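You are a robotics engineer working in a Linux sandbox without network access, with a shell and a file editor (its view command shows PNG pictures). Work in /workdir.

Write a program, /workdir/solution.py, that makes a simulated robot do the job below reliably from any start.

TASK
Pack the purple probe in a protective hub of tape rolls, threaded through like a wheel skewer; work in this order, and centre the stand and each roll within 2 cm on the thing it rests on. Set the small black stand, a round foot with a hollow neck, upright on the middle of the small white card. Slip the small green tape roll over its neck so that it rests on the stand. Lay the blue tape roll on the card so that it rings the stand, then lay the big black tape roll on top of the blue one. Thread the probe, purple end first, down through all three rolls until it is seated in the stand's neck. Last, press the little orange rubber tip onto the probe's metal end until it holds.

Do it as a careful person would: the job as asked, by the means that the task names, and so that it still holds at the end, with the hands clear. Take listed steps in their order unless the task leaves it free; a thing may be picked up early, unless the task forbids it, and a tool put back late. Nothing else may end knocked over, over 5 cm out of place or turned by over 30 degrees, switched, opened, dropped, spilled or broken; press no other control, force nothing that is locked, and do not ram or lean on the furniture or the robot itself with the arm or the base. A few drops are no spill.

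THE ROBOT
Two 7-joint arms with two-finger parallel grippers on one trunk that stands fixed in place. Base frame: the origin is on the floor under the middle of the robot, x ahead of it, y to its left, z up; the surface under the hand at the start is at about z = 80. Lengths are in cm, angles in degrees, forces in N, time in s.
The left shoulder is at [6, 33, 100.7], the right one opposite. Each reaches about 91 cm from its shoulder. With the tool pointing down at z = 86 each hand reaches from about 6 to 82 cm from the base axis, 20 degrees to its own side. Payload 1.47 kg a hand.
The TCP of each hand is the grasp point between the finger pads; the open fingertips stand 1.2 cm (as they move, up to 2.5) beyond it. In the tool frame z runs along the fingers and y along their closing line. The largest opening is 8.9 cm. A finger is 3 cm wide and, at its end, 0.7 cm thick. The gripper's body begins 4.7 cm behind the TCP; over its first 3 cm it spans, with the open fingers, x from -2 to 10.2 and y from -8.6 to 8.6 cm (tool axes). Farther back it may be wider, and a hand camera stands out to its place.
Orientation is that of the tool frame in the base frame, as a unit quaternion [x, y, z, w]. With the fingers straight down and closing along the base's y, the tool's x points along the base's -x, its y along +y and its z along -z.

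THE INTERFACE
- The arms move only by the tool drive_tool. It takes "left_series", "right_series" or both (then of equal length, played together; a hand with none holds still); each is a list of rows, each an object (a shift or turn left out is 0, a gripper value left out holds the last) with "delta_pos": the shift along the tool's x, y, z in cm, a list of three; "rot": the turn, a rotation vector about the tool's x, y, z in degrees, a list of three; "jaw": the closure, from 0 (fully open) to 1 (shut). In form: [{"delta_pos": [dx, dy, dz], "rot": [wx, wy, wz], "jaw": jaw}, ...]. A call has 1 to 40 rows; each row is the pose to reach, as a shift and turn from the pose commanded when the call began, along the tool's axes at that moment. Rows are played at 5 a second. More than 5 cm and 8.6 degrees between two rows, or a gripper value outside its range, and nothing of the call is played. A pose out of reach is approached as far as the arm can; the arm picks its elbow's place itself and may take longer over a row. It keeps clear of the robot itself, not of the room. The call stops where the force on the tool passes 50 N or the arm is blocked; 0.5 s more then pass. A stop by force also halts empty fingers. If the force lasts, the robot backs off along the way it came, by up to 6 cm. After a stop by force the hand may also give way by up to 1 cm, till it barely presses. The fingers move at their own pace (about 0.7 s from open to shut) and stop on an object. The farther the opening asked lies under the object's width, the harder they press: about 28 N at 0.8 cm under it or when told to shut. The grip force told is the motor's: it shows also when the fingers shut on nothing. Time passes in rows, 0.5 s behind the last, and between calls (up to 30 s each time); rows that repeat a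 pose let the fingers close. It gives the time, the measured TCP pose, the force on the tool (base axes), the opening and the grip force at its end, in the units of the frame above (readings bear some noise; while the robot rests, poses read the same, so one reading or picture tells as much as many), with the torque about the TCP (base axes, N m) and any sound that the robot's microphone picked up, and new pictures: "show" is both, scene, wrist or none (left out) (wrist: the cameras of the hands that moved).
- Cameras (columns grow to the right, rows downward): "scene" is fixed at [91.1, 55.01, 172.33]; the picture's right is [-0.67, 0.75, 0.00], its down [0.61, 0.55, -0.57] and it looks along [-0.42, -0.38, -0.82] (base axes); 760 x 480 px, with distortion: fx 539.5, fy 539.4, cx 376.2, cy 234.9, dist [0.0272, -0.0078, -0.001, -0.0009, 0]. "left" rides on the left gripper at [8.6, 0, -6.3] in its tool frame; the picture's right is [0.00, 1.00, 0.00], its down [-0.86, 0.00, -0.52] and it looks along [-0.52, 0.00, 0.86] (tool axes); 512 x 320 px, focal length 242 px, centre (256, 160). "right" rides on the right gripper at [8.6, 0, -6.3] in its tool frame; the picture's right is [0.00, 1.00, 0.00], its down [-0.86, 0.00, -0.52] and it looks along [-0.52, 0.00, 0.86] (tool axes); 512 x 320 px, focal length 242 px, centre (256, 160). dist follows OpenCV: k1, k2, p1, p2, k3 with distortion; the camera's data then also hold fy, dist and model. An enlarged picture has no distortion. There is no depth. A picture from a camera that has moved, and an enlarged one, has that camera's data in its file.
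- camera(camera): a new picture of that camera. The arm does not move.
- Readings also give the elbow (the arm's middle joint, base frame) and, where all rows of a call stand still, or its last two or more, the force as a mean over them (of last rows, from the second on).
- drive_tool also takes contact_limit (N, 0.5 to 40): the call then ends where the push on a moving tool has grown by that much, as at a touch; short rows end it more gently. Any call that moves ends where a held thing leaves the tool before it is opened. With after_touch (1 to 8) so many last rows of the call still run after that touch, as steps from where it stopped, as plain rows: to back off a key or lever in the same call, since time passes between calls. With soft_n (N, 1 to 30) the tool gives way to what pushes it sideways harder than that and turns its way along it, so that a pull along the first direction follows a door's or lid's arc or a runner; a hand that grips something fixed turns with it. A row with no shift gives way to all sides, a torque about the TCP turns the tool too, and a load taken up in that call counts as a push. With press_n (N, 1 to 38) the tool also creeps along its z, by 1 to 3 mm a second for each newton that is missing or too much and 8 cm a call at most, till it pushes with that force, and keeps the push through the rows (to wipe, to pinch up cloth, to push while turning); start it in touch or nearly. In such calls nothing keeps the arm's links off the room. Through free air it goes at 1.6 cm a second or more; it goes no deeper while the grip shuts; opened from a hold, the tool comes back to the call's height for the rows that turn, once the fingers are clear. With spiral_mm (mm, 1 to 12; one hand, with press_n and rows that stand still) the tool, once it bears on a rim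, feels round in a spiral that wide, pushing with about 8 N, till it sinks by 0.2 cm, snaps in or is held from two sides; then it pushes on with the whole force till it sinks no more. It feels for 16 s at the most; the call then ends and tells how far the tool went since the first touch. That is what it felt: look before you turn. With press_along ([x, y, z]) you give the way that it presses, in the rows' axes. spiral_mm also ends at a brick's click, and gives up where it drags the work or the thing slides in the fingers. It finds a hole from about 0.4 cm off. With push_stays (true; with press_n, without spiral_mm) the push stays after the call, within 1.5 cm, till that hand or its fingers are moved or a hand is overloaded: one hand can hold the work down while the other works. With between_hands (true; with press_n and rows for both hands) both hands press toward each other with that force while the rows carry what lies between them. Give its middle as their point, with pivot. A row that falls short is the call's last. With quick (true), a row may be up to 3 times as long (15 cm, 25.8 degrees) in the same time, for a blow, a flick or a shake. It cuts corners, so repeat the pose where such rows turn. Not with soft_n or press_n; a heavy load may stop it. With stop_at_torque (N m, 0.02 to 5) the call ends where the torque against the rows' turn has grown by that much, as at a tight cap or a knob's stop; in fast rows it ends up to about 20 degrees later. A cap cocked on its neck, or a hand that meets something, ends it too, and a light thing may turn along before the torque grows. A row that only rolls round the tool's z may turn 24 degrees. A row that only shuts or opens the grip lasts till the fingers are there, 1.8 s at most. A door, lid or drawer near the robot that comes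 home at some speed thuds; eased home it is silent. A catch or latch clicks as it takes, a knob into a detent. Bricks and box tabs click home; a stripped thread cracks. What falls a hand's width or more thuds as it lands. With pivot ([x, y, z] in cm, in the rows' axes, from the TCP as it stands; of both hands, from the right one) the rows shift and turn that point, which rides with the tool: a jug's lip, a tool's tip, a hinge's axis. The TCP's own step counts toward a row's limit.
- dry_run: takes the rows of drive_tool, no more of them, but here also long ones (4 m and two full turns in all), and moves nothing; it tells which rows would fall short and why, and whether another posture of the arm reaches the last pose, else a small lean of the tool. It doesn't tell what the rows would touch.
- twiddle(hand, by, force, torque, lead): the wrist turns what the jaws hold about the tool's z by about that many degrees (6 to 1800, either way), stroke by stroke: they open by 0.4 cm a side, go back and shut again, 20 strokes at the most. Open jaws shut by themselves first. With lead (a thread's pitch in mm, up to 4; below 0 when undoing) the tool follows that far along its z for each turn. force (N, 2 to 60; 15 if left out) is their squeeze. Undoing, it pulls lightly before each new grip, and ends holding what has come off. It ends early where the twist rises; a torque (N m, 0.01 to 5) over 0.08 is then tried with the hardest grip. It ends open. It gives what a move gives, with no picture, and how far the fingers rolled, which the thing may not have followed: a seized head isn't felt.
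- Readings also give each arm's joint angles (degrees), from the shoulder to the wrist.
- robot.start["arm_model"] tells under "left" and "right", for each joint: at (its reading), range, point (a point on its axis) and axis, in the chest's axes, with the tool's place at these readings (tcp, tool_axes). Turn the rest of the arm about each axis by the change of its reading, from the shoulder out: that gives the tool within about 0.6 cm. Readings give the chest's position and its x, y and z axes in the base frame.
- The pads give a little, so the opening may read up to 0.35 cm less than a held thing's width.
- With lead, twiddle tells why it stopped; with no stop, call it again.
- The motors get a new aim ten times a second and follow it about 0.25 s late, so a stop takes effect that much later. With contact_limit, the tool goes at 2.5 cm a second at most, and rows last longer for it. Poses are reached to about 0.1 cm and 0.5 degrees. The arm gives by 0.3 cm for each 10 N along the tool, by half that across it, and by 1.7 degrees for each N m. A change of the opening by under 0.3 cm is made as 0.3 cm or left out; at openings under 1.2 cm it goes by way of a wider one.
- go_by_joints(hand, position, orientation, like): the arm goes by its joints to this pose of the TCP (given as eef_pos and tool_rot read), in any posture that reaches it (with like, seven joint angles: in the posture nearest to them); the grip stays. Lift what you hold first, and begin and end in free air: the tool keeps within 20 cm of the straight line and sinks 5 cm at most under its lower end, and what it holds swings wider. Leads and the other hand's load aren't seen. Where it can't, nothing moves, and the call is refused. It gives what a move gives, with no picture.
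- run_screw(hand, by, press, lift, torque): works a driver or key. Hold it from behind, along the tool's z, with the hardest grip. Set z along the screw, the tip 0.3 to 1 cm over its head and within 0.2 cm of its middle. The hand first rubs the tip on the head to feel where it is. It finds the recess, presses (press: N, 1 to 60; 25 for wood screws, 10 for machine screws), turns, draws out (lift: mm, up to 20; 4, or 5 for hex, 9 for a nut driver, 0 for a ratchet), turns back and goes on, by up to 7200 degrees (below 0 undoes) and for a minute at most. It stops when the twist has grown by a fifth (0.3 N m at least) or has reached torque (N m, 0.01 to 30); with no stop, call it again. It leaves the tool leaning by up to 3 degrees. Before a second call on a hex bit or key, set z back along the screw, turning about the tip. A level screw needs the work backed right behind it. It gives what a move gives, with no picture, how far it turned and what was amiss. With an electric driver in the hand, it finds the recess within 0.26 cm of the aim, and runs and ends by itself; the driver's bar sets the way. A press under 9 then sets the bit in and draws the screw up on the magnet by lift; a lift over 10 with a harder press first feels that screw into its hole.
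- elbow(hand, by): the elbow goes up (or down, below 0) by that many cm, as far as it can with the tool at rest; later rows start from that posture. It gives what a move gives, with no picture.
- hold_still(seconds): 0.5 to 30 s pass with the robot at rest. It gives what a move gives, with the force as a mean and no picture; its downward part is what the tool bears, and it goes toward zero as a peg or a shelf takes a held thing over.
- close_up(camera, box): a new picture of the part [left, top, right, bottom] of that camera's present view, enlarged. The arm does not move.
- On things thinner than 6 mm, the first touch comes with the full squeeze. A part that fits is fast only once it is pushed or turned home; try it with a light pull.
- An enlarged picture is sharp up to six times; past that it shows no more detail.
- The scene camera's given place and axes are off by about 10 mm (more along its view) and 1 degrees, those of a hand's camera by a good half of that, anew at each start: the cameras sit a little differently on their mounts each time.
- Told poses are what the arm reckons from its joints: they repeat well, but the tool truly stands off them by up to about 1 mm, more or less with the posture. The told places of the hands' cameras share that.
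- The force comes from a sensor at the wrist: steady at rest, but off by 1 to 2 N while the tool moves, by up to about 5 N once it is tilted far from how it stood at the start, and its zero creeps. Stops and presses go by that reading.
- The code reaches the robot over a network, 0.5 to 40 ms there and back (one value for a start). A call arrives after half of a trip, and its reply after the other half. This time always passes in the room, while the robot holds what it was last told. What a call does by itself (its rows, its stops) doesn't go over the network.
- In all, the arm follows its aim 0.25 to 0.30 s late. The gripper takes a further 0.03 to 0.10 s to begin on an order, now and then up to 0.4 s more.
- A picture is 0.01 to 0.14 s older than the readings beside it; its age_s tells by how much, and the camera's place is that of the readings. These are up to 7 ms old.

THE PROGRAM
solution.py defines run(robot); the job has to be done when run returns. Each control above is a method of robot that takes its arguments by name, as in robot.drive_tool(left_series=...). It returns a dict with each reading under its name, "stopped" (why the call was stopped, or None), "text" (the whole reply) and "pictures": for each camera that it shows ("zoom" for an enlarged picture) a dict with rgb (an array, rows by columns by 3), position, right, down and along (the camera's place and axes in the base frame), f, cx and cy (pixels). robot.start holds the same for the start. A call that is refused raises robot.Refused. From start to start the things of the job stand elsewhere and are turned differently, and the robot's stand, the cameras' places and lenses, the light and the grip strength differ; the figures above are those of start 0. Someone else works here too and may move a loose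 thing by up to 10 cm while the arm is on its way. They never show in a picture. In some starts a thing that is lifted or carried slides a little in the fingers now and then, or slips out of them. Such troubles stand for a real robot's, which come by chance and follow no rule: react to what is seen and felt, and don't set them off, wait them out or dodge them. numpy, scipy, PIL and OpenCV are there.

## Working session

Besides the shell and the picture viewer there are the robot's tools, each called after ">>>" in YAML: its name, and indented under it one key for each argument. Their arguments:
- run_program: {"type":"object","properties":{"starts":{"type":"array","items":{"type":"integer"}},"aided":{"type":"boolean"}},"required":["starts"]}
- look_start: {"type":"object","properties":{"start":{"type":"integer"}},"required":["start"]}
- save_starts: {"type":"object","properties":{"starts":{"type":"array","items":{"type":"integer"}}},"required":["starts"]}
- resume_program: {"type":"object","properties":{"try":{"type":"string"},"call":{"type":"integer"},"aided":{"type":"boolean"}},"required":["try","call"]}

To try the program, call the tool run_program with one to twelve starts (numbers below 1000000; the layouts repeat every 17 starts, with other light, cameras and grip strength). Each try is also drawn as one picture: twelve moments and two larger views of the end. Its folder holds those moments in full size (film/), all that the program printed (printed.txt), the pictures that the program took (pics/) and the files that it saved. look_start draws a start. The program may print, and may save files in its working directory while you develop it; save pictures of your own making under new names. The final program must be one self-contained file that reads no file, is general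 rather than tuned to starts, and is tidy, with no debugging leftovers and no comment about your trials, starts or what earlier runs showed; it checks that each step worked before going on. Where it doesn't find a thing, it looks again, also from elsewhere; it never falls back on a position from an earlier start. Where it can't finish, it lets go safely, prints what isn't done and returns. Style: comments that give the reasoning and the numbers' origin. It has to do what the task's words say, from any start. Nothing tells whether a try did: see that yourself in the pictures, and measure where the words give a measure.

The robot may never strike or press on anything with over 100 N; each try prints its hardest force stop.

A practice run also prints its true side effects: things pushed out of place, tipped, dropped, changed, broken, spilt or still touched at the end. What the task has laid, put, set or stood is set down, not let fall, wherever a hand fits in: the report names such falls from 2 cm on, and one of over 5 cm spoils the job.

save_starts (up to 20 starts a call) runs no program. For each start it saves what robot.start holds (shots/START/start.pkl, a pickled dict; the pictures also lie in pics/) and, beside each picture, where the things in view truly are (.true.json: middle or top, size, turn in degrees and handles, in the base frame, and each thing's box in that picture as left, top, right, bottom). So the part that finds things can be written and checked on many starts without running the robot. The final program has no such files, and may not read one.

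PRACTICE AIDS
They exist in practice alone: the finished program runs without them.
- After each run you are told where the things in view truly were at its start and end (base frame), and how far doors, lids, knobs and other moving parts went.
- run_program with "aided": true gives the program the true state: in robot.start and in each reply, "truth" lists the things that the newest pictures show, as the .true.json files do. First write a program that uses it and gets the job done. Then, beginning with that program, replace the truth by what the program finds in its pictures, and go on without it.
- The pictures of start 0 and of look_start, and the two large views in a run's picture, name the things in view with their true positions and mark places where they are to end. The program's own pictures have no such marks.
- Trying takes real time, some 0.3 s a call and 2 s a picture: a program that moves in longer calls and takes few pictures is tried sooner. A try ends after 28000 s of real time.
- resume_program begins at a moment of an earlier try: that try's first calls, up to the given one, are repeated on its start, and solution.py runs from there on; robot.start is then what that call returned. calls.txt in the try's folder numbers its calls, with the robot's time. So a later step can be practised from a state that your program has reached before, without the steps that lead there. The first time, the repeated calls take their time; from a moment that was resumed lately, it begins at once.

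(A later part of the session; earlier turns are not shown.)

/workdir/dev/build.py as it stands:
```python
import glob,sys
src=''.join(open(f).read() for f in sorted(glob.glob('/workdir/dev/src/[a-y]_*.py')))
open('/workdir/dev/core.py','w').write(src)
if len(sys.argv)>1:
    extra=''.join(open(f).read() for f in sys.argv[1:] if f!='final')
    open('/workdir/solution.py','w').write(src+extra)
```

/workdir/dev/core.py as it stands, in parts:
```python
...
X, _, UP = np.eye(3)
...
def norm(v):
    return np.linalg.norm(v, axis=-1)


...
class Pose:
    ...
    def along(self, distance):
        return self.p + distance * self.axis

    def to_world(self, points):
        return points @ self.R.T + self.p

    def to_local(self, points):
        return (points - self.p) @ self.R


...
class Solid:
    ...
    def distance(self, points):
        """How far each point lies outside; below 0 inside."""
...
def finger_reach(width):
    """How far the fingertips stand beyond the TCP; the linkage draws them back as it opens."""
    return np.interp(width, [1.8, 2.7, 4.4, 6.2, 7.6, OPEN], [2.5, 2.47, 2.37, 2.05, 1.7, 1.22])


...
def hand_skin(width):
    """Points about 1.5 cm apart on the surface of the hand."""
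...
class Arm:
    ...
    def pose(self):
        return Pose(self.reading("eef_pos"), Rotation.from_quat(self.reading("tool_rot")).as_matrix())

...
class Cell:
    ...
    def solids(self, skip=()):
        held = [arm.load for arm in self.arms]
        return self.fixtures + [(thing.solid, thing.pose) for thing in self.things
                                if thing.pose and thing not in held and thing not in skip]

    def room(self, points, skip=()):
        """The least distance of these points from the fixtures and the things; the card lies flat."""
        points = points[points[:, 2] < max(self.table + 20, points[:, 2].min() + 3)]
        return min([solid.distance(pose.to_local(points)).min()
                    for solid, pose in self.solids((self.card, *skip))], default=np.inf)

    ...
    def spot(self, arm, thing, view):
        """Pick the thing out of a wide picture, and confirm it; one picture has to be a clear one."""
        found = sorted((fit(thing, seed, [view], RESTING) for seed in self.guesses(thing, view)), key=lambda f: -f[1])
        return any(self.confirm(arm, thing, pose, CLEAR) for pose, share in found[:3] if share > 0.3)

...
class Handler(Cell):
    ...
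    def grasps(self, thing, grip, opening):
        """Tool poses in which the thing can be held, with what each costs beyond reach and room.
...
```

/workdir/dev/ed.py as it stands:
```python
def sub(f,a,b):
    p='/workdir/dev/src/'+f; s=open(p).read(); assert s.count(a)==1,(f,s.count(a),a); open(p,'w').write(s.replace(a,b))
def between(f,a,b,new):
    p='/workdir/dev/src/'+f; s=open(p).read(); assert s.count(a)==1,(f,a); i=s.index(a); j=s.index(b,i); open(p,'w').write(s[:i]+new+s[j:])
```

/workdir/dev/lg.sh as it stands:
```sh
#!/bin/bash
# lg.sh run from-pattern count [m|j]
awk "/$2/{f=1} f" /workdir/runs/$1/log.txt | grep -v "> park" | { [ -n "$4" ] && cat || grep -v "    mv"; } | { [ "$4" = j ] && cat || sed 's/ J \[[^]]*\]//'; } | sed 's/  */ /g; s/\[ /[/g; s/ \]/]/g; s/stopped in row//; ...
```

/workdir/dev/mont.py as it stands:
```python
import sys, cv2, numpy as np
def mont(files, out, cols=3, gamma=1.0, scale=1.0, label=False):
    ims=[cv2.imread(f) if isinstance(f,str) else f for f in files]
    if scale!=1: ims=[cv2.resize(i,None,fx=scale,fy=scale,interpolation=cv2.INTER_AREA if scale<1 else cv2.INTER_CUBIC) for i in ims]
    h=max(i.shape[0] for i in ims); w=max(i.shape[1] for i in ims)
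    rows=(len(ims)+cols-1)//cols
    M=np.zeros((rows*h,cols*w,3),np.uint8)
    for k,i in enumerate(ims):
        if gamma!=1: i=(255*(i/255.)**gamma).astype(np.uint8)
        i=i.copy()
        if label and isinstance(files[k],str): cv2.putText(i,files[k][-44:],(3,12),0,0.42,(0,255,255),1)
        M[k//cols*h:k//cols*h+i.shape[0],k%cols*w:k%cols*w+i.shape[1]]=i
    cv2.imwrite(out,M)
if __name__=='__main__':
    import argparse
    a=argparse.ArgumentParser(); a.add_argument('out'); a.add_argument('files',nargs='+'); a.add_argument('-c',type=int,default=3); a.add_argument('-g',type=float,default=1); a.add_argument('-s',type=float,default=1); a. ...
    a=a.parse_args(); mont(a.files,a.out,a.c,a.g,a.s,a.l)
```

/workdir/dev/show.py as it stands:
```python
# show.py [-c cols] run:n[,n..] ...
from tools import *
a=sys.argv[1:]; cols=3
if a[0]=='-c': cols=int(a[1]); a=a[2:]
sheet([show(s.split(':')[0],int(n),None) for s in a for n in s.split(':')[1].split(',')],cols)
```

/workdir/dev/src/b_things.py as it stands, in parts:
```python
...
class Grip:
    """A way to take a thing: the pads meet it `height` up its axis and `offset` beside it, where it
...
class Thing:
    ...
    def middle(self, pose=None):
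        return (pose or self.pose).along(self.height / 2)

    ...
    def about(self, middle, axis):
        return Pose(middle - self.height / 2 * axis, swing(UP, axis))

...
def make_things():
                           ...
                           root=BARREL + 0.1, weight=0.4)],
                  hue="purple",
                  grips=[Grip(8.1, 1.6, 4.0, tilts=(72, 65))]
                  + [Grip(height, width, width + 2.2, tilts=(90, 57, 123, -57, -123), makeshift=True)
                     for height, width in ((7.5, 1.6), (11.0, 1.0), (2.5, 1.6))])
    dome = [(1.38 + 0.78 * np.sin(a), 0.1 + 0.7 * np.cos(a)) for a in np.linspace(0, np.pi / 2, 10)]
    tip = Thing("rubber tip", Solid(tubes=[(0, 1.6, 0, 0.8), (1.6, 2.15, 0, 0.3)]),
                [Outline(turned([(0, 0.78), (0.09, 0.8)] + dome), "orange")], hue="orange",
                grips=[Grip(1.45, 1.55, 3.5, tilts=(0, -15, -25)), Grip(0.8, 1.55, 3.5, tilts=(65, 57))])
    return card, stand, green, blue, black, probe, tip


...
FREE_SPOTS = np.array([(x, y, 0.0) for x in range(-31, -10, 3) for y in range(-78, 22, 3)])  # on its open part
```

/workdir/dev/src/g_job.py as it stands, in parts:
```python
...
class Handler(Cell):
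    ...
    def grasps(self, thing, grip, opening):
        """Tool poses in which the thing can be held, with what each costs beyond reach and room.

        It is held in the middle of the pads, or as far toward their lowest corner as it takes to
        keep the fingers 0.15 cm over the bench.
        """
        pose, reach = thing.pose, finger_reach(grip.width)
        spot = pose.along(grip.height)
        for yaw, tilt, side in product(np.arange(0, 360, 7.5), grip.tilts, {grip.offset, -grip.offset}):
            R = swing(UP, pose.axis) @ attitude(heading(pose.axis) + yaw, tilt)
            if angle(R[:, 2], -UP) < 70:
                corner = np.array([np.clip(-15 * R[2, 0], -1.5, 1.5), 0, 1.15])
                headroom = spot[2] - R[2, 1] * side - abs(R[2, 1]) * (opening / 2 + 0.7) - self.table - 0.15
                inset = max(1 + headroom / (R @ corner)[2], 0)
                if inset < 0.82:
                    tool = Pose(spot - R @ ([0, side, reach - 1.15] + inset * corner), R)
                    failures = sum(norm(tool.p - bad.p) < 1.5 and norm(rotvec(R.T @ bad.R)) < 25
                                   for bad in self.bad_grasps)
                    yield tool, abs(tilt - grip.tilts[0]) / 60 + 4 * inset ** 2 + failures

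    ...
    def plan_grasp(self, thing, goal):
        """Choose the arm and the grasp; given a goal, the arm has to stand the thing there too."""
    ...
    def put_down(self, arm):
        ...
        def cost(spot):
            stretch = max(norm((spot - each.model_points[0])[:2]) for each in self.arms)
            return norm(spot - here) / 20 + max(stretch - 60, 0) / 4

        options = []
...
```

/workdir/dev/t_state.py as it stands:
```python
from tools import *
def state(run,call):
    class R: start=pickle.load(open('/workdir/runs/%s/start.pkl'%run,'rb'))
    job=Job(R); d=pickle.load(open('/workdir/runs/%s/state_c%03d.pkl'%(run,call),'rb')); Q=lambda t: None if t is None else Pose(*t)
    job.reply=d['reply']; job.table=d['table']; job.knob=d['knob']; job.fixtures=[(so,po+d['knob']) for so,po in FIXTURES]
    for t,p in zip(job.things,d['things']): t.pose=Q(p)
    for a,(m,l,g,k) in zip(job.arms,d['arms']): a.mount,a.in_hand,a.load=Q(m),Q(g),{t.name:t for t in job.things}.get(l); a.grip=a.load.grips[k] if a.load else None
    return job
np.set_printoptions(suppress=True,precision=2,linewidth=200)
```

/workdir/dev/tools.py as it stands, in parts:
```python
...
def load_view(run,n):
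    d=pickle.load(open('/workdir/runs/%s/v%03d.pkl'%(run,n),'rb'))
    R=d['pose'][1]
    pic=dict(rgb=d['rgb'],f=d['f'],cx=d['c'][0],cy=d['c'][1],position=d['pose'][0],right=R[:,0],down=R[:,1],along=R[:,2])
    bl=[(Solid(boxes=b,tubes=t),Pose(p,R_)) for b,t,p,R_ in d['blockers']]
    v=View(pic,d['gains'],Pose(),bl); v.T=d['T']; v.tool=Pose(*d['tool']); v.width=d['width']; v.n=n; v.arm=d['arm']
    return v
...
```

```bash
cd /workdir/dev; python3 - <<'EOF'
from t_state import *
for c in (170,318):
  job=state('022_start29',c); t=job.tip
  print([(x.name,x.pose and x.middle()) for x in job.things])
  if not t.pose: t.pose=state('022_start29',170).tip.pose
  grip=t.grips[1]; skin=hand_skin(3.5)
  for tool,c in list(job.grasps(t,grip,3.5))[2:4]:
    for back in (0,3,9):
      P=(tool+-back*tool.axis).to_world(skin)
      print(back,[round(s.distance(p.to_local(P)).min(),1) for s,p in job.solids([t])])
EOF
dev=/workdir/dev; cd /workdir; dev/lg.sh 022_start29 "c318" 40
```

```text
[('card', array([49.66, 12.73, 80.03])), ('stand', array([49.57, 12.73, 82.81])), ('green roll', array([49.65, 12.76, 82.32])), ('blue roll', array([49.54, 12.83, 81.35])), ('black roll', array([49.61, 12.83, 85.02])), ('probe', array([49.45, 12.64, 87.26])), ('rubber tip', array([51.46,  1.9 , 80.86]))]
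0 [np.float64(19.7), np.float64(20.3), np.float64(1.9), np.float64(-0.1), np.float64(-0.4), np.float64(-0.6), np.float64(-0.9), np.float64(-0.3)]
3 [np.float64(19.3), np.float64(20.3), np.float64(3.6), np.float64(0.2), np.float64(1.4), np.float64(2.0), np.float64(-0.8), np.float64(-0.3)]
9 [np.float64(19.2), np.float64(20.6), np.float64(8.0), np.float64(5.6), np.float64(5.8), np.float64(5.6), np.float64(1.0), np.float64(0.2)]
0 [np.float64(19.4), np.float64(20.3), np.float64(0.2), np.float64(-0.2), np.float64(-0.3), np.float64(-0.7), np.float64(-1.0), np.float64(-0.3)]
3 [np.float64(18.6), np.float64(20.3), np.float64(2.6), np.float64(-0.1), np.float64(0.1), np.float64(0.1), np.float64(-1.0), np.float64(-0.2)]
9 [np.float64(18.2), np.float64(20.7), np.float64(7.3), np.float64(4.4), np.float64(4.8), np.float64(4.8), np.float64(-0.0), np.float64(-0.1)]
[('card', array([49.66, 12.73, 80.03])), ('stand', array([49.57, 12.73, 82.81])), ('green roll', array([ 54.14, -15.36,  80.97])), ('blue roll', array([47.86, 32.65, 81.27])), ('black roll', array([63.07, -3.3 , 82.44])), ('probe', array([48.17, -9.37, 80.79])), ('rubber tip', None)]
0 [np.float64(19.7), np.float64(20.3), np.float64(1.9), np.float64(-0.1), np.float64(11.6), np.float64(11.3), np.float64(2.4), np.float64(3.0)]
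3 [np.float64(19.3), np.float64(20.3), np.float64(3.6), np.float64(0.2), np.float64(13.3), np.float64(11.1), np.float64(3.9), np.float64(5.3)]
9 [np.float64(19.2), np.float64(20.6), np.float64(8.0), np.float64(5.6), np.float64(17.7), np.float64(11.4), np.float64(7.4), np.float64(10.9)]
0 [np.float64(19.4), np.float64(20.3), np.float64(0.2), np.float64(-0.2), np.float64(11.7), np.float64(10.1), np.float64(2.8), np.float64(3.2)]
3 [np.float64(18.6), np.float64(20.3), np.float64(2.6), np.float64(-0.1), np.float64(13.8), np.float64(9.2), np.float64(4.2), np.float64(5.8)]
9 [np.float64(18.2), np.float64(20.7), np.float64(7.3), np.float64(4.4), np.float64(18.6), np.float64(9.1), np.float64(7.8), np.float64(11.5)]
c318 v123 confirm blue roll q 0.99 [47.86 32.65 81.27] tilt 0.0 ERR [-0.14 -0.05 0.07] ttilt 0
c318 v123 confirm blue roll q 1.00 [47.87 32.65 81.32] tilt 0.7 ERR [-0.13 -0.05 0.12] ttilt 0
c318 > set_aside rubber tip 
c318 > pick rubber tip
c318 > search rubber tip
c320 > examine rubber tip 
c337 v134 examine rubber tip q 1.00 [51.44 1.9 80.85] tilt 87.9 ERR [-0.16 -0.1 0.05] ttilt 90
c337 v134 examine rubber tip q 1.00 [51.44 1.9 80.85] tilt 88.0 ERR [-0.16 -0.1 0.05] ttilt 90
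c337 v134 examine rubber tip q 0.79 [51.45 1.62 80.85] tilt 80.8 ERR [-0.15 -0.38 0.05] ttilt 90
c337 v134 examine rubber tip q 0.80 [51.45 1.63 80.85] tilt 84.3 ERR [-0.15 -0.37 0.05] ttilt 90
c337 agree 1.00
c337 agree 1.00
c337 agree 0.80
c337 agree 0.80
c337 -> True
c337 > plan_grasp rubber tip 
c337 < plan_grasp RAISED NoRoom('there is no room for the hand')
c337 < pick RAISED NoRoom('there is no room for the hand')
c337 < set_aside RAISED Stuck('no hand gets at the rubber tip')
c337 < set_aside RAISED Stuck('no hand gets at the rubber tip')
c337 < set_aside RAISED Stuck('no hand gets at the rubber tip')
c337 < set_aside RAISED Stuck('no hand gets at the rubber tip')
c337 < set_aside RAISED Stuck('no hand gets at the rubber tip')
```

```bash
cd /workdir; for r in 022_start13 022_start22 021_start10; do tac runs/$r/log.txt | awk '{print} /contact=16/{exit}' | tac | sed 's/ J \[[^]]*\]//; s/  */ /g; s/stopped in row//; s/; the commanded.*//' | cut -c1-170 | head -18; echo; done
```

```text
 288.6 c159 mv r 17 contact=16 [53.36 -4.7 95.38] w 1.6 F [-0.4 -0.4 0.9]  10 (right hand): TOUCH
 288.6 c159 > tip_holds right
 288.6 c160 fit v57 sight_probe probe q 0.97 [53.29 -4.64 87.27] tilt 0.0 moved [0.17 0.16 0. ] ERR [-0.21 0.16 -0.03] ttilt 1
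 288.6 c160 fit v57 sight_probe probe q 0.97 [53.29 -4.64 87.27] tilt 0.0 moved [0.17 0.16 0. ] ERR [-0.21 0.16 -0.03] ttilt 1
 290.1 c161 mv r 3 [53.3 -4.73 95.79] w 1.6 F [ 0.1 0. -0.9] 
 290.1 c162 fit v58 sight_probe probe q 0.53 [53.15 -4.75 87.28] tilt 0.2 moved [-0.14 -0.1 0.01] ERR [-0.25 0.05 -0.42] ttilt 1
 290.1 c162 fit v58 sight_probe probe q 0.54 [53.1 -4.76 87.29] tilt 0.3 moved [-0.18 -0.11 0.02] ERR [-0.3 0.04 -0.41] ttilt 1
 290.1 c162 fit v58 sight_probe probe q 0.97 [53.23 -4.74 87.69] tilt 0.1 moved [-0.06 -0.09 0.01] ERR [-0.17 0.06 -0.01] ttilt 1
 290.1 c162 fit v58 sight_probe probe q 0.97 [53.23 -4.74 87.69] tilt 0.1 moved [-0.06 -0.09 0.01] ERR [-0.17 0.06 -0.01] ttilt 1
 292.2 c163 mv r 3 contact=3.0 [53.35 -4.73 95.39] w 1.6 F [-0.3 -0.1 0.6]  3 (right hand): TOUCH
 292.2 c163 -> True
 292.2 c163 > release right
 293.3 c164 mv r 2 [53.35 -4.73 95.39] w 3.2 F [-0.2 0.1 0.5] 
 295.1 c165 mv r 6 [ 53.25 -4.84 103.96] w 3.2 F [-0.1 0.2 0.1] 
 295.1 c166 fit v59 confirm rubber tip q 1.00 [53.22 -4.74 93.61] tilt 4.2 moved [-0.03 -0.08 -0.01] ERR [-0.28 0.06 -0.19] ttilt 0
 295.1 c166 fit v59 confirm rubber tip q 1.00 [53.12 -4.78 93.39] tilt 2.0 moved [-0.13 -0.11 -0.23] ERR [-0.38 0.02 -0.41] ttilt 0
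 296.0 c167 mv r 1 [ 53.23 -4.88 105.91] w 3.2 F [0.1 0. 0. ] 
 299.2 c168 mv r 0 [ 29.97 -48.04 107.98] w 3.2 F [-0.1 0.2 -0.1] 

 310.4 c171 mv r 17 contact=16 [51.97 3.61 95.35] w 1.56 F [-0.3 0.1 2.2]  11 (right hand): TOUCH
 310.4 c171 > tip_holds right
 310.4 c172 fit v64 sight_probe probe q 0.84 [51.92 3.36 87.18] tilt 0.1 moved [0.13 0.18 0. ] ERR [ 0.12 0.06 -0.12] ttilt 2
 310.4 c172 fit v64 sight_probe probe q 0.84 [51.92 3.36 87.18] tilt 0.1 moved [0.13 0.18 0. ] ERR [ 0.12 0.06 -0.12] ttilt 2
 311.9 c173 mv r 3 [51.96 3.57 95.8 ] w 1.56 F [-0.5 0. -0.8] 
 311.9 c174 fit v65 sight_probe probe q 0.61 [51.89 3.19 87.19] tilt 0.2 moved [-0.03 -0.17 0.01] ERR [ 0.09 -0.11 -0.61] ttilt 2
 311.9 c174 fit v65 sight_probe probe q 0.59 [51.89 3.18 87.2 ] tilt 0.2 moved [-0.03 -0.18 0.01] ERR [ 0.09 -0.12 -0.6 ] ttilt 2
 311.9 c174 fit v65 sight_probe probe q 0.81 [51.94 3.37 87.63] tilt 0.1 moved [0.03 0.01 0. ] ERR [ 0.14 0.07 -0.17] ttilt 2
 311.9 c174 fit v65 sight_probe probe q 0.80 [51.94 3.37 87.63] tilt 0.1 moved [0.03 0.01 0. ] ERR [ 0.14 0.07 -0.17] ttilt 2
 313.9 c175 mv r 4 contact=3.0 [51.99 3.61 95.37] w 1.56 F [-0.8 -0.6 0.6]  4 (right hand): TOUCH
 313.9 c175 -> True
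 313.9 c175 > release right
 315.1 c176 mv r 2 [51.99 3.61 95.37] w 3.12 F [ 0. -0.2 0.5] 
 316.8 c177 mv r 6 [ 51.98 3.67 104. ] w 3.12 F [0.2 0. 0.2] 
 316.8 c178 fit v66 confirm rubber tip q 0.96 [51.76 3.16 93.63] tilt 1.0 moved [-0.26 -0.3 -0. ] ERR [ 0.06 0.06 -0.17] ttilt 0
 316.8 c178 fit v66 confirm rubber tip q 0.96 [51.74 3.11 93.52] tilt 1.1 moved [-0.27 -0.35 -0.11] ERR [ 0.04 0.01 -0.28] ttilt 0
 317.7 c179 mv r 1 [ 51.99 3.63 105.92] w 3.12 F [ 0.2 -0.3 0. ] 
 320.0 c180 mv r 0 [ 29.97 -47.96 108.02] w 3.12 F [ 0.1 -0.6 0.4] 

 289.0 c155 mv r 17 contact=16 [50.35 6.84 95.39] w 1.56 F [-0.1 0.3 0.8]  11 (right hand): TOUCH
 289.0 c155 > tip_holds right
 289.0 c156 fit v55 sight_probe probe q 1.00 [50.27 6.76 87.28] tilt 0.0 moved [0.05 0.06 0. ] ERR [ 0.07 0.06 -0.02] ttilt 1
 289.0 c156 fit v55 sight_probe probe q 1.00 [50.27 6.76 87.28] tilt 0.0 moved [0.05 0.06 0. ] ERR [ 0.07 0.06 -0.02] ttilt 1
 290.6 c157 mv r 3 [50.24 6.79 95.77] w 1.56 F [-0.3 0.3 -0.9] 
 290.6 c158 fit v56 sight_probe probe q 0.00 [50.27 6.76 87.28] tilt 0.0 moved [0. 0. 0.] ERR [ 0.17 0.06 -0.42] ttilt 1
 290.6 c158 fit v56 sight_probe probe q 0.00 [50.27 6.76 87.28] tilt 0.0 moved [0. 0. 0.] ERR [ 0.17 0.06 -0.42] ttilt 1
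 290.6 c158 fit v56 sight_probe probe q 1.00 [50.16 6.73 87.67] tilt 0.1 moved [-0.12 -0.04 0.01] ERR [ 0.06 0.03 -0.03] ttilt 1
 290.6 c158 fit v56 sight_probe probe q 1.00 [50.16 6.73 87.67] tilt 0.1 moved [-0.12 -0.04 0.01] ERR [ 0.06 0.03 -0.03] ttilt 1
 292.9 c159 mv r 3 contact=3.0 [50.35 6.74 95.38] w 1.56 F [-0.3 0.3 0. ]  3 (right hand): TOUCH
 292.9 c159 -> True
 292.9 c159 > release right
 294.0 c160 mv r 2 [50.35 6.72 95.38] w 3.12 F [ 0.2 0.6 -0.2] 
 295.8 c161 mv r 6 [ 50.31 6.67 103.96] w 3.12 F [ 0.1 0.4 -0.2] 
 295.8 c162 fit v57 confirm rubber tip q 1.00 [50.28 6.54 93.68] tilt 1.0 moved [-0.02 -0.16 -0.01] ERR [ 0.08 0.04 -0.12] ttilt 0
 295.8 c162 fit v57 confirm rubber tip q 1.00 [50.25 6.45 93.52] tilt 0.2 moved [-0.04 -0.25 -0.17] ERR [ 0.05 -0.05 -0.28] ttilt 0
 296.9 c163 mv r 1 [ 50.26 6.69 105.99] w 3.12 F [-0.4 0.3 0.1] 
 299.2 c164 mv r 0 [ 29.9 -47.97 108. ] w 3.12 F [ 0.1 0.3 -0.1] 
```

```bash
cd /workdir/dev; python3 - <<'EOF'
from ed import *
sub('b_things.py','''                grips=[Grip(1.45, 1.55, 3.5, tilts=(0, -15, -25)), Grip(0.8, 1.55, 3.5, tilts=(65, 57))])''',
'''                grips=[Grip(1.45, 1.55, 3.5, tilts=(0, -15, -25)), Grip(0.8, 1.55, 3.5, tilts=(65, 57)),
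                       Grip(0.8, 1.55, 3.5, tilts=(90, -90, 115, -115, -65), makeshift=True)])''')
sub('g_job.py','''        spots = [spot for spot in self.fixtures[0][1].p + FREE_SPOTS
''' if 0 else '''            return norm(spot - here) / 20 + max(stretch - 60, 0) / 4
''','''            crowding = 14 - self.room(spot[None] + UP)  # a leaning hand takes up about 12 cm
            return norm(spot - here) / 20 + max(stretch - 60, 0) / 4 + max(crowding, 0) / 4
''')
EOF
python3 build.py; cat x_drop.py; python3 - <<'EOF'
from t_state import *
job=state('022_start29',170); t=job.tip
a,tool,g,o=job.plan_grasp(t,None); print(a.name,tool.p,tool.R,g.tilts,o)
EOF
```

```text
# forced drops near the hub (development only)
_DROP=__import__('json').load(open('/workdir/dev/drop.json'))
_hover=Job.hover; _done=set()
def _hover2(s,arm,step,yaw):
    th=step.thing
    if th.name not in _done and th.name in _DROP:
        _done.add(th.name)
        rs=np.random.RandomState(int(abs(s.robot.start['left_eef_pos'][0]*1000+s.robot.start['right_eef_pos'][1]*100))%100000+len(th.name)*7+_DROP['seed'])
        d=rs.uniform(*_DROP[th.name]); a=rs.uniform(0,6.28)
        goal=holding(arm.in_hand,step.base(step.lift)+d*np.array([np.cos(a),np.sin(a),0]),yaw)
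        s.travel(arm,goal+UP*0.0) if arm.strain(arm.posture(goal))<np.inf else s.travel(arm,holding(arm.in_hand,step.base(step.lift),yaw))
        print('FORCED DROP %s at %.1f'%(th.name,d)); _p('FORCED DROP',th.name,'%.1f'%d)
        th.lose(arm.carried); arm.load=None; arm.jaw(min(arm.width+1.5,8.9))
        raise Setback('dropped')
    return _hover(s,arm,step,yaw)
Job.hover=_hover2
right [51.46  1.67 83.02] [[ 0.    1.    0.  ]
 [ 0.93 -0.    0.36]
 [ 0.36 -0.   -0.93]] (90, -90, 115, -115, -65) 3.5
```

```bash
cd /workdir/dev; echo '{"seed":0,"stand":[1,6],"rubber tip":[0.7,6]}' > drop.json; python3 build.py hook.py x_drop.py
```

```text
(no output)
```

>>> run_program:
  starts: [29,1,3,8,14,16]
  aided: true

```text
start 29: the program ran to its end; ended at 655 s after 366 calls; force stops 0; side effects: none; picture: runs/023_start29/film.png
truly, at the start (base frame, cm): probe stand middle [67.3, 3.0, 82.7], turned -66.0 degrees; test log card middle [49.8, 12.8, 80.0], turned -133.0 degrees; insulating tape middle [65.0, 15.6, 80.9], turned -103.0 degrees; masking tape middle [53.7, 50.0, 81.2], turned 68.0 degrees; duct tape middle [54.4, -41.6, 82.4], turned -105.0 degrees; touch probe middle [50.6, -15.0, 80.8], turned -90.0 degrees; probe stand well top [67.3, 3.0, 80.8], turned -66.0 degrees; rubber tip middle [68.0, -7.0, 81.1], turned -90.0 degrees; log button middle [73.7, -28.5, 85.2], slid to -0.0 (shut 0.0, open 0.4); meter switch middle [76.3, -21.7, 85.7], turned to 60.0 degrees (shut 0.0, open 60.0); tare button middle [77.5, -26.3, 85.2], slid to -0.0 (shut 0.0, open 0.4); clear button middle [77.5, -30.7, 85.2], slid to -0.0 (shut 0.0, open 0.4); unit dial middle [76.3, -35.3, 85.7], turned to -40.0 degrees (shut -40.0, open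 40.0)
truly, at the end (base frame, cm): probe stand middle [49.8, 13.5, 82.8], turned -76.0 degrees; test log card middle [49.6, 12.6, 80.0], turned -134.0 degrees; insulating tape middle [49.9, 13.8, 82.3], turned -100.0 degrees; masking tape middle [49.9, 13.5, 81.3], turned 71.0 degrees; duct tape middle [49.9, 13.5, 85.0], turned -107.0 degrees; touch probe middle [49.9, 13.7, 87.3], turned -86.0 degrees; rubber tip middle [49.9, 13.7, 93.8], turned -75.0 degrees
truly, parts that move: log button slides from 0 (shut) to 4 (open) mm: -0 at the start, -0 to -0 on the way, -0 at the end; meter switch turns from 0 (shut) to 60 (open) degrees: 60 at the start, 60 to 60 on the way, 60 at the end; tare button slides from 0 (shut) to 4 (open) mm: -0 at the start, -0 to -0 on the way, -0 at the end; clear button slides from 0 (shut) to 4 (open) mm: -0 at the start, -0 to -0 on the way, -0 at the end; unit dial turns from -40 (shut) to 40 (open) degrees: -40 at the start, -40 to -40 on the way, -40 at the end; plus jog button slides from 0 (shut) to 4 (open) mm: -0 at the start, -0 to -0 on the way, -0 at the end; stop knob slides from 0 (shut) to 8 (open) mm: 0 at the start, 0 to 0 on the way, 0 at the end; minus jog button slides from 0 (shut) to 4 (open) mm: -0 at the start, -0 to -0 on the way, -0 at the end
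FORCED DROP stand at 1.0
dropped; trying again
slip the green roll over its neck: done
lay the blue roll round the stand: done
lay the black roll on the blue one: done
seat the probe in the neck: done
FORCED DROP rubber tip at 2.9
dropped; trying again
press the rubber tip onto the probe: not yet
lay the black roll on the blue one: done
seat the probe in the neck: done
press the rubber tip onto the probe: done
All steps are done.

start 1: the program ran to its end; ended at 789 s after 449 calls; force stops 0; side effects: none; picture: runs/023_start1/film.png
truly, at the start (base frame, cm): probe stand middle [57.3, 3.0, 82.7], turned -107.0 degrees; test log card middle [47.8, -10.4, 80.0], turned 160.0 degrees; insulating tape middle [38.9, 8.6, 80.9], turned -64.0 degrees; masking tape middle [51.0, 20.3, 81.2], turned 100.0 degrees; duct tape middle [49.0, -53.9, 82.4], turned -165.0 degrees; touch probe middle [40.6, -20.0, 80.8], turned -90.0 degrees; probe stand well top [57.3, 3.0, 80.8], turned -107.0 degrees; rubber tip middle [58.0, -12.0, 81.1], turned -90.0 degrees; meter switch middle [66.3, -26.7, 85.7], turned to 60.0 degrees (shut 0.0, open 60.0); log button middle [63.7, -33.5, 85.2], slid to -0.0 (shut 0.0, open 0.4); plus jog button middle [64.2, 27.3, 85.6], slid to -0.0 (shut 0.0, open 0.4); stop knob middle [69.3, 24.9, 87.9], slid to 0.0 (shut 0.0, open 0.8); minus jog button middle [64.2, 31.3, 85.6], slid to -0.0 (shut 0.0, open 0.4); tare button middle [67.5, -31.3, 85.2], slid to -0.0 (shut 0.0, open 0.4); clear button middle [67.5, -35.7, 85.2], slid to -0.0 (shut 0.0, open 0.4)
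truly, at the end (base frame, cm): probe stand middle [46.8, -12.0, 82.8], turned -120.0 degrees; test log card middle [46.8, -12.0, 80.0], turned 159.0 degrees; insulating tape middle [47.1, -11.9, 82.3], turned -65.0 degrees; masking tape middle [46.6, -12.3, 81.3], turned 108.0 degrees; duct tape middle [46.5, -12.3, 85.0], turned -162.0 degrees; touch probe middle [47.0, -11.9, 87.3], turned -139.0 degrees; probe stand well top [46.8, -12.0, 80.9], turned -120.0 degrees; rubber tip middle [47.0, -11.9, 93.8], turned -164.0 degrees; sweep button middle [64.2, 35.7, 85.6], slid to -0.0 (shut 0.0, open 0.4); 20 g test weight middle [64.0, -51.3, 81.9], turned -90.0 degrees; log button middle [63.7, -33.5, 85.2], slid to -0.0 (shut 0.0, open 0.4); 50 g test weight middle [64.0, -54.1, 82.2], turned -90.0 degrees; unit dial middle [66.3, -40.3, 85.7], turned to -40.0 degrees (shut -40.0, open 40.0); 100 g test weight middle [64.0, -57.5, 82.6], turned -90.0 degrees; minus jog button middle [64.2, 31.3, 85.6], slid to -0.0 (shut 0.0, open 0.4); 200 g test weight middle [64.0, -61.5, 83.1], turned -90.0 degrees
truly, parts that move: meter switch turns from 0 (shut) to 60 (open) degrees: 60 at the start, 60 to 60 on the way, 60 at the end; log button slides from 0 (shut) to 4 (open) mm: -0 at the start, -0 to -0 on the way, -0 at the end; plus jog button slides from 0 (shut) to 4 (open) mm: -0 at the start, -0 to -0 on the way, -0 at the end; stop knob slides from 0 (shut) to 8 (open) mm: 0 at the start, 0 to 0 on the way, 0 at the end; minus jog button slides from 0 (shut) to 4 (open) mm: -0 at the start, -0 to -0 on the way, -0 at the end; tare button slides from 0 (shut) to 4 (open) mm: -0 at the start, -0 to -0 on the way, -0 at the end; clear button slides from 0 (shut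) to 4 (open) mm: -0 at the start, -0 to -0 on the way, -0 at the end; go button slides from 0 (shut) to 4 (open) mm: -0 at the start, -0 to -0 on the way, -0 at the end
the stand slipped out of the fingers; trying again
FORCED DROP stand at 4.6
dropped; trying again
the stand slipped out of the fingers; trying again
set the stand on the card: done
slip the green roll over its neck: done
lay the blue roll round the stand: done
lay the black roll on the blue one: done
seat the probe in the neck: done
FORCED DROP rubber tip at 1.7
dropped; trying again
the probe slipped out of the fingers; trying again
press the rubber tip onto the probe: not yet
lay the black roll on the blue one: done
seat the probe in the neck: done
press the rubber tip onto the probe: done
All steps are done.

start 3: the program ran to its end; ended at 463 s after 251 calls; force stops 0; side effects: probe/cap on the floor; picture: runs/023_start3/film.png
truly, at the start (base frame, cm): probe stand middle [61.9, 7.3, 82.7], turned 26.0 degrees; test log card middle [39.9, -3.5, 80.0], turned 28.0 degrees; insulating tape middle [38.7, 9.3, 80.9], turned 133.0 degrees; masking tape middle [54.2, 35.9, 81.2], turned 4.0 degrees; duct tape middle [43.7, -39.3, 82.4], turned -167.0 degrees; touch probe middle [40.6, -15.0, 80.8], turned -90.0 degrees; probe stand well top [61.9, 7.3, 80.8], turned 26.0 degrees; plus jog button middle [64.2, 32.3, 85.6], slid to -0.0 (shut 0.0, open 0.4); minus jog button middle [64.2, 36.3, 85.6], slid to -0.0 (shut 0.0, open 0.4); stop knob middle [69.3, 29.9, 87.9], slid to 0.0 (shut 0.0, open 0.8); rubber tip middle [58.0, -7.0, 81.1], turned -90.0 degrees; home button middle [64.2, 44.7, 85.6], slid to -0.0 (shut 0.0, open 0.4); meter switch middle [66.3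, -21.7, 85.7], turned to 60.0 degrees (shut 0.0, open 60.0); angle dial middle [73.1, 35.7, 86.1], turned to 120.0 degrees (shut -120.0, open 120.0); log button middle [63.7, -28.5, 85.2], slid to -0.0 (shut 0.0, open 0.4); go button middle [64.2, 48.7, 85.6], slid to -0.0 (shut 0.0, open 0.4)
truly, at the end (base frame, cm): probe stand middle [39.9, -3.6, 82.8], turned 30.0 degrees; test log card middle [39.9, -3.5, 80.0], turned 27.0 degrees; insulating tape middle [40.2, -3.5, 82.3], turned 134.0 degrees; masking tape middle [39.7, -3.8, 81.3], turned 2.0 degrees; duct tape middle [40.4, -3.6, 85.0], turned -164.0 degrees; touch probe middle [39.8, -3.7, 87.3], turned -65.0 degrees; go button middle [64.2, 48.7, 85.6], slid to -0.0 (shut 0.0, open 0.4); home button middle [64.2, 44.7, 85.6], slid to -0.0 (shut 0.0, open 0.4); sweep button middle [64.2, 40.7, 85.6], slid to -0.0 (shut 0.0, open 0.4); minus jog button middle [64.2, 36.3, 85.6], slid to -0.0 (shut 0.0, open 0.4); 100 g test weight middle [64.0, -52.5, 82.6], turned -90.0 degrees; 50 g test weight middle [64.0, -49.1, 82.2], turned -90.0 degrees; 20 g test weight middle [64.0, -46.3, 81.9], turned -90.0 degrees; 200 g test weight middle [64.0, -56.5, 83.1], turned -90.0 degrees; weight block middle [64.0, -51.9, 80.8], turned -90.0 degrees; plus jog button middle [64.2, 32.3, 85.6], slid to -0.0 (shut 0.0, open 0.4)
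truly, parts that move: plus jog button slides from 0 (shut) to 4 (open) mm: -0 at the start, -0 to -0 on the way, -0 at the end; minus jog button slides from 0 (shut) to 4 (open) mm: -0 at the start, -0 to -0 on the way, -0 at the end; stop knob slides from 0 (shut) to 8 (open) mm: 0 at the start, 0 to 0 on the way, 0 at the end; home button slides from 0 (shut) to 4 (open) mm: -0 at the start, -0 to -0 on the way, -0 at the end; meter switch turns from 0 (shut) to 60 (open) degrees: 60 at the start, 60 to 60 on the way, 60 at the end; angle dial turns from -120 (shut) to 120 (open) degrees: 120 at the start, 120 to 120 on the way, 120 at the end; log button slides from 0 (shut) to 4 (open) mm: -0 at the start, -0 to -0 on the way, -0 at the end; go button slides from 0 (shut) to 4 (open) mm: -0 at the start, -0 to -0 on the way, -0 at the end
FORCED DROP stand at 2.9
dropped; trying again
set the stand on the card: done
slip the green roll over its neck: done
lay the blue roll round the stand: done
lay the black roll on the blue one: done
seat the probe in the neck: done
FORCED DROP rubber tip at 1.0
dropped; trying again
Stopped: the rubber tip is nowhere to be seen.
Not done: press the rubber tip onto the probe.

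start 8: the program ran to its end; ended at 621 s after 333 calls; force stops 0; side effects: none; picture: runs/023_start8/film.png
truly, at the start (base frame, cm): probe stand middle [75.1, -7.0, 82.7], turned 80.0 degrees; test log card middle [56.0, 23.0, 80.0], turned 97.0 degrees; insulating tape middle [56.2, 12.5, 80.9], turned -169.0 degrees; masking tape middle [51.2, 43.7, 81.2], turned 15.0 degrees; duct tape middle [53.8, -44.5, 82.4], turned -139.0 degrees; touch probe middle [50.6, -10.0, 80.8], turned -90.0 degrees; probe stand well top [75.1, -7.0, 80.8], turned 80.0 degrees; rubber tip middle [68.0, -2.0, 81.1], turned -90.0 degrees
truly, at the end (base frame, cm): probe stand middle [56.3, 23.1, 82.8], turned 112.0 degrees; test log card middle [56.0, 23.0, 80.0], turned 97.0 degrees; insulating tape middle [57.0, -1.5, 80.9], turned 176.0 degrees; masking tape middle [56.2, 23.0, 81.3], turned 15.0 degrees; duct tape middle [48.1, -10.5, 82.4], turned -143.0 degrees; touch probe middle [48.0, 4.6, 80.8], turned 120.0 degrees; probe stand well top [56.3, 23.1, 80.9], turned 112.0 degrees; rubber tip middle [56.3, 23.0, 82.0], turned 48.0 degrees
truly, parts that move: plus jog button slides from 0 (shut) to 4 (open) mm: -0 at the start, -0 to -0 on the way, -0 at the end; stop knob slides from 0 (shut) to 8 (open) mm: 0 at the start, 0 to 0 on the way, 0 at the end; minus jog button slides from 0 (shut) to 4 (open) mm: -0 at the start, -0 to -0 on the way, -0 at the end; angle dial turns from -120 (shut) to 120 (open) degrees: 120 at the start, 120 to 120 on the way, 120 at the end; turntable turns from 0 (shut) to 90 (open) degrees: 90 at the start, 90 to 90 on the way, 90 at the end; force plate slides from 0 (shut) to 0 (open) mm: -0 at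 the start, -0 to -0 on the way, -0 at the end; sweep button slides from 0 (shut) to 4 (open) mm: -0 at the start, -0 to -0 on the way, -0 at the end; home button slides from 0 (shut) to 4 (open) mm: -0 at the start, -0 to -0 on the way, -0 at the end
FORCED DROP stand at 4.5
dropped; trying again
set the stand on the card: done
slip the green roll over its neck: done
lay the blue roll round the stand: done
there is no room for the hand; trying again
lay the black roll on the blue one: done
seat the probe in the neck: done
FORCED DROP rubber tip at 2.8
dropped; trying again
Stopped: no hand gets at the blue roll.
Not done: slip the green roll over its neck; lay the black roll on the blue one; seat the probe in the neck; press the rubber tip onto the probe.

start 14: the program ran to its end; ended at 461 s after 265 calls; force stops 0; side effects: none; picture: runs/023_start14/film.png
truly, at the start (base frame, cm): probe stand middle [70.4, 4.5, 82.7], turned -111.0 degrees; test log card middle [47.1, 4.8, 80.0], turned 170.0 degrees; insulating tape middle [57.9, 17.4, 80.9], turned -24.0 degrees; masking tape middle [54.3, 32.1, 81.2], turned -44.0 degrees; duct tape middle [52.1, -36.7, 82.4], turned 45.0 degrees; touch probe middle [45.6, -15.0, 80.8], turned -90.0 degrees; probe stand well top [70.4, 4.5, 80.8], turned -111.0 degrees; rubber tip middle [63.0, -7.0, 81.1], turned -90.0 degrees; log button middle [68.7, -28.5, 85.2], slid to -0.0 (shut 0.0, open 0.4); meter switch middle [71.3, -21.7, 85.7], turned to 60.0 degrees (shut 0.0, open 60.0)
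truly, at the end (base frame, cm): probe stand middle [46.2, 5.5, 82.8], turned -99.0 degrees; test log card middle [46.9, 4.7, 80.0], turned 171.0 degrees; insulating tape middle [46.3, 5.3, 82.3], turned -28.0 degrees; masking tape middle [46.1, 5.7, 81.3], turned -38.0 degrees; duct tape middle [46.4, 5.7, 85.0], turned 48.0 degrees; touch probe middle [46.2, 5.4, 87.3], turned -61.0 degrees
truly, parts that move: log button slides from 0 (shut) to 4 (open) mm: -0 at the start, -0 to -0 on the way, -0 at the end; meter switch turns from 0 (shut) to 60 (open) degrees: 60 at the start, 60 to 60 on the way, 60 at the end; plus jog button slides from 0 (shut) to 4 (open) mm: -0 at the start, -0 to -0 on the way, -0 at the end; stop knob slides from 0 (shut) to 8 (open) mm: 0 at the start, 0 to 0 on the way, 0 at the end; turntable turns from 0 (shut) to 90 (open) degrees: 90 at the start, 90 to 90 on the way, 90 at the end; force plate slides from 0 (shut) to 0 (open) mm: -0 at the start, -0 to -0 on the way, -0 at the end; minus jog button slides from 0 (shut) to 4 (open) mm: -0 at the start, -0 to -0 on the way, -0 at the end; sweep button slides from 0 (shut) to 4 (open) mm: -0 at the start, -0 to -0 on the way, -0 at the end
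the stand slipped out of the fingers; trying again
the stand slipped out of the fingers; trying again
FORCED DROP stand at 1.1
dropped; trying again
slip the green roll over its neck: done
the blue roll slipped out of the fingers; trying again
lay the blue roll round the stand: done
lay the black roll on the blue one: done
seat the probe in the neck: done
FORCED DROP rubber tip at 1.5
dropped; trying again
Stopped: the rubber tip is nowhere to be seen.
Not done: press the rubber tip onto the probe.

start 16: the program ran to its end; ended at 643 s after 354 calls; force stops 0; side effects: none; picture: runs/023_start16/film.png
truly, at the start (base frame, cm): probe stand middle [75.1, 5.5, 82.7], turned -130.0 degrees; test log card middle [54.2, 17.6, 80.0], turned -113.0 degrees; insulating tape middle [64.6, 42.5, 80.9], turned 93.0 degrees; masking tape middle [68.7, 19.9, 81.2], turned 75.0 degrees; duct tape middle [53.0, -44.6, 82.4], turned 162.0 degrees; touch probe middle [50.6, -10.0, 80.8], turned -90.0 degrees; probe stand well top [75.1, 5.5, 80.8], turned -130.0 degrees; rubber tip middle [68.0, -2.0, 81.1], turned -90.0 degrees; log button middle [73.7, -23.5, 85.2], slid to -0.0 (shut 0.0, open 0.4); meter switch middle [76.3, -16.7, 85.7], turned to 60.0 degrees (shut 0.0, open 60.0); tare button middle [77.5, -21.3, 85.2], slid to -0.0 (shut 0.0, open 0.4); clear button middle [77.5, -25.7, 85.2], slid to -0.0 (shut 0.0, open 0.4); unit dial middle [76.3, -30.3, 85.7], turned to -40.0 degrees (shut -40.0, open 40.0); plus jog button middle [74.2, 37.3, 85.6], slid to -0.0 (shut 0.0, open 0.4); minus jog button middle [74.2, 41.3, 85.6], slid to -0.0 (shut 0.0, open 0.4); stop knob middle [79.3, 34.9, 87.9], slid to 0.0 (shut 0.0, open 0.8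)
truly, at the end (base frame, cm): probe stand middle [54.4, 17.6, 82.8], turned -125.0 degrees; test log card middle [54.2, 17.6, 80.0], turned -114.0 degrees; insulating tape middle [66.1, 1.6, 80.9], turned 58.0 degrees; masking tape middle [48.3, 37.6, 81.2], turned 62.0 degrees; duct tape middle [48.2, -16.3, 82.4], turned -178.0 degrees; touch probe middle [48.1, -1.6, 80.8], turned 120.0 degrees; probe stand well top [54.4, 17.6, 80.9], turned -125.0 degrees; rubber tip middle [49.3, 33.4, 83.3], turned -6.0 degrees
truly, parts that move: log button slides from 0 (shut) to 4 (open) mm: -0 at the start, -0 to -0 on the way, -0 at the end; meter switch turns from 0 (shut) to 60 (open) degrees: 60 at the start, 60 to 60 on the way, 60 at the end; tare button slides from 0 (shut) to 4 (open) mm: -0 at the start, -0 to -0 on the way, -0 at the end; clear button slides from 0 (shut) to 4 (open) mm: -0 at the start, -0 to -0 on the way, -0 at the end; unit dial turns from -40 (shut) to 40 (open) degrees: -40 at the start, -40 to -40 on the way, -40 at the end; plus jog button slides from 0 (shut) to 4 (open) mm: -0 at the start, -0 to -0 on the way, -0 at the end; minus jog button slides from 0 (shut) to 4 (open) mm: -0 at the start, -0 to -0 on the way, -0 at the end; stop knob slides from 0 (shut) to 8 (open) mm: 0 at the start, 0 to 0 on the way, 0 at the end
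FORCED DROP stand at 2.9
dropped; trying again
set the stand on the card: done
slip the green roll over its neck: done
lay the blue roll round the stand: done
lay the black roll on the blue one: done
seat the probe in the neck: done
FORCED DROP rubber tip at 5.3
dropped; trying again
Stopped: no hand gets at the rubber tip.
Not done: slip the green roll over its neck; lay the blue roll round the stand; lay the black roll on the blue one; seat the probe in the neck; press the rubber tip onto the probe.
```

```bash
cd /workdir; dev/lg.sh 023_start14 "FORCED DROP rubber" 30; dev/lg.sh 023_start8 "pick black" 30 | grep -v confirm
```

```text
c191 FORCED DROP rubber tip 1.5
c192 < press_on RAISED Setback('dropped')
c192 > search rubber tip
c196 > examine rubber tip 
c208 -> False
c246 > examine rubber tip 
c260 -> False
c262 < search RAISED Stuck('the rubber tip is nowhere to be seen')
c119 > pick black roll 
c119 > plan_grasp black roll 
c119 grasp right [49.05 -42.81 84.78] -112.25647865568256 [0.01 -0.01 0.] 3.45 4.2 cpu 3.1
c124 > grab right black roll 
c127 -> True
c127 > set_down right 
c127 > plan_yaw right 
c127 < plan_yaw RAISED NoRoom('there is no room for the hand')
c127 < set_down RAISED NoRoom('there is no room for the hand')
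c127 > put_down right
c131 > release right
c133 > search black roll
c138 > pick black roll 
c138 > plan_grasp black roll 
c138 grasp left [46.85 9.03 84.82] -161.8209920182776 [-0. -0. 0.] 3.45 4.2 cpu 1.0
c144 > grab left black roll 
c147 -> True
c147 > set_down left 
c147 > plan_yaw left 
c147 -> 195
```

```bash
cd /workdir/dev; ls -la --time-style=full-iso ../runs/023_start14/v0[7-9]*.pkl | wc -l; python3 - <<'EOF'
from tools import *
import os
ns=sorted(int(f[1:4]) for f in os.listdir('/workdir/runs/023_start14') if f[0]=='v' and f.endswith('pkl'))
print(ns[-36:])
for n in ns[-33:-24]:
    v=load_view('023_start14',n); print(n,v.T['rubber tip']['centre'],v.T['rubber tip'].get('tilt'),v.pose.p.round())
EOF
python3 show.py -c 3 023_start14:$(python3 -c "
import os
ns=sorted(int(f[1:4]) for f in os.listdir('/workdir/runs/023_start14') if f[0]=='v' and f.endswith('pkl')); print(','.join(map(str,ns[-25:-19])))")
```

```text
28
[62, 63, 64, 65, 66, 67, 68, 69, 70, 71, 72, 73, 74, 75, 76, 77, 78, 79, 80, 81, 82, 83, 84, 85, 86, 87, 88, 89, 90, 91, 92, 93, 94, 95, 96, 97]
65 [63.0, -7.0, 81.1] 0 [66.  1. 98.]
66 [63.0, -7.0, 81.1] 0 [66.  1. 92.]
67 [45.4, 4.0, 97.0] 0 [ 46.   4. 118.]
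68 [45.4, 4.0, 97.0] 0 [ 45.   4. 116.]
69 [45.4, 4.0, 97.0] 0 [ 32.  14. 112.]
70 [45.4, 4.0, 97.0] 0 [ 35. -10. 112.]
71 [45.4, 4.0, 97.0] 0 [ 59.  -6. 112.]
72 [45.4, 4.0, 97.0] 0 [ 56.  18. 112.]
73 [45.4, 4.0, 97.0] 0 [ 46.   0. 118.]
```

View /workdir/pics/a.png

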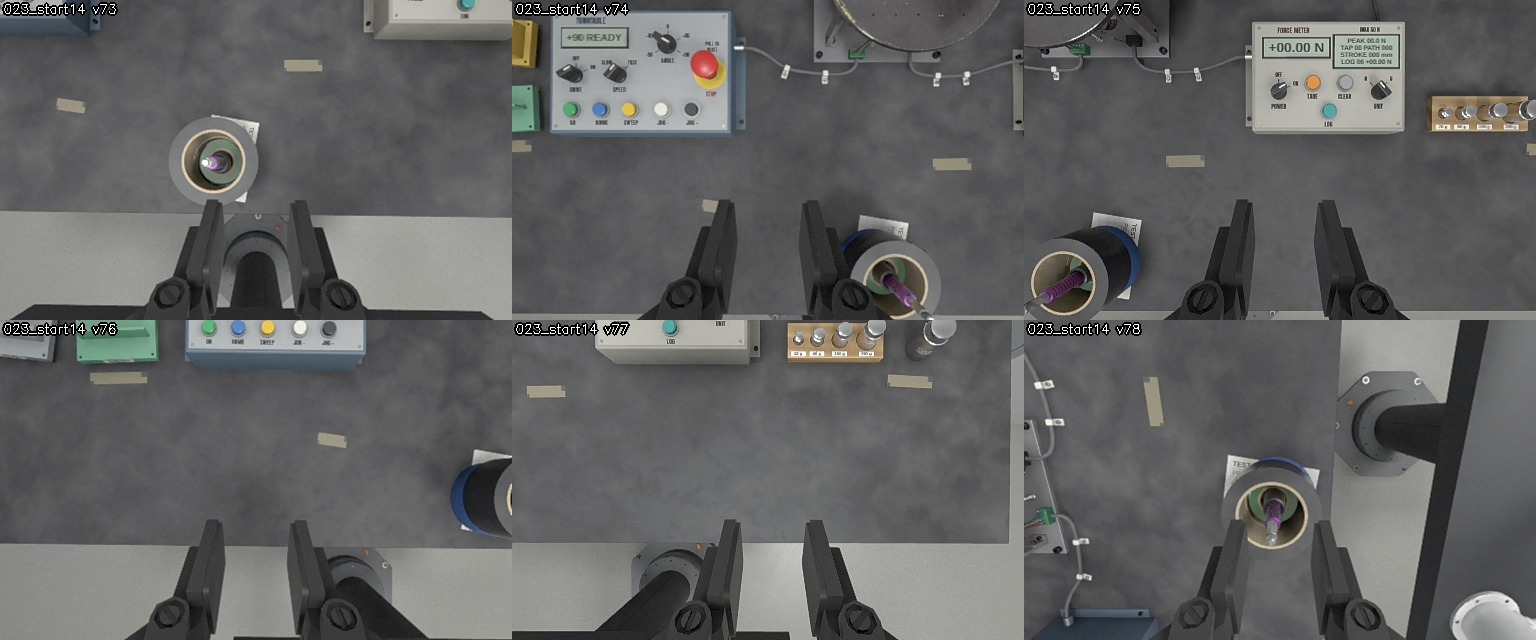

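```bash
cd /workdir/dev; python3 - <<'EOF'
from ed import *
sub('g_job.py','''        keep the fingers 0.15 cm over the bench.
        """
        pose, reach = thing.pose, finger_reach(grip.width)
        spot = pose.along(grip.height)
''','''        keep the fingers 0.15 cm over the bench, or over whatever else the thing lies on.
        """
        pose, reach = thing.pose, finger_reach(grip.width)
        spot, lowest = pose.along(grip.height), pose.to_world(thing.points)[:, 2].min()
        floor = 0.15 + (lowest if lowest > self.table + 0.5 else self.table)
''')
sub('g_job.py','''(opening / 2 + 0.7) - self.table - 0.15
''','''(opening / 2 + 0.7) - floor
''')
EOF
python3 build.py hook.py; python3 - <<'EOF'
from t_state import *
import os
cs=sorted(int(f[7:10]) for f in os.listdir('/workdir/runs/023_start16') if f.startswith('state'))
job=state('023_start16',cs[-1]); t=job.tip; print(cs[-1],[(x.name,x.pose and x.middle()) for x in job.things])
t.pose=t.about(np.array([49.3,33.4,83.3]),np.array([1.,0,0]))
a,tool,g,o=job.plan_grasp(t,job.stand.pose.p+16*UP); print(a.name,tool.p,tool.R,g.tilts,o)
EOF
```

```text
334 [('card', array([54.19, 17.6 , 80.04])), ('stand', array([54.26, 17.76, 82.83])), ('green roll', array([66.2 ,  1.67, 80.97])), ('blue roll', array([48.33, 37.58, 81.28])), ('black roll', array([ 48.21, -16.14,  82.4 ])), ('probe', array([48.05, -1.48, 80.8 ])), ('rubber tip', None)]
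left [49.06 33.4  85.55] [[ 0.91 -0.   -0.42]
 [-0.   -1.   -0.  ]
 [-0.42  0.   -0.91]] (65, 57) 3.5
```

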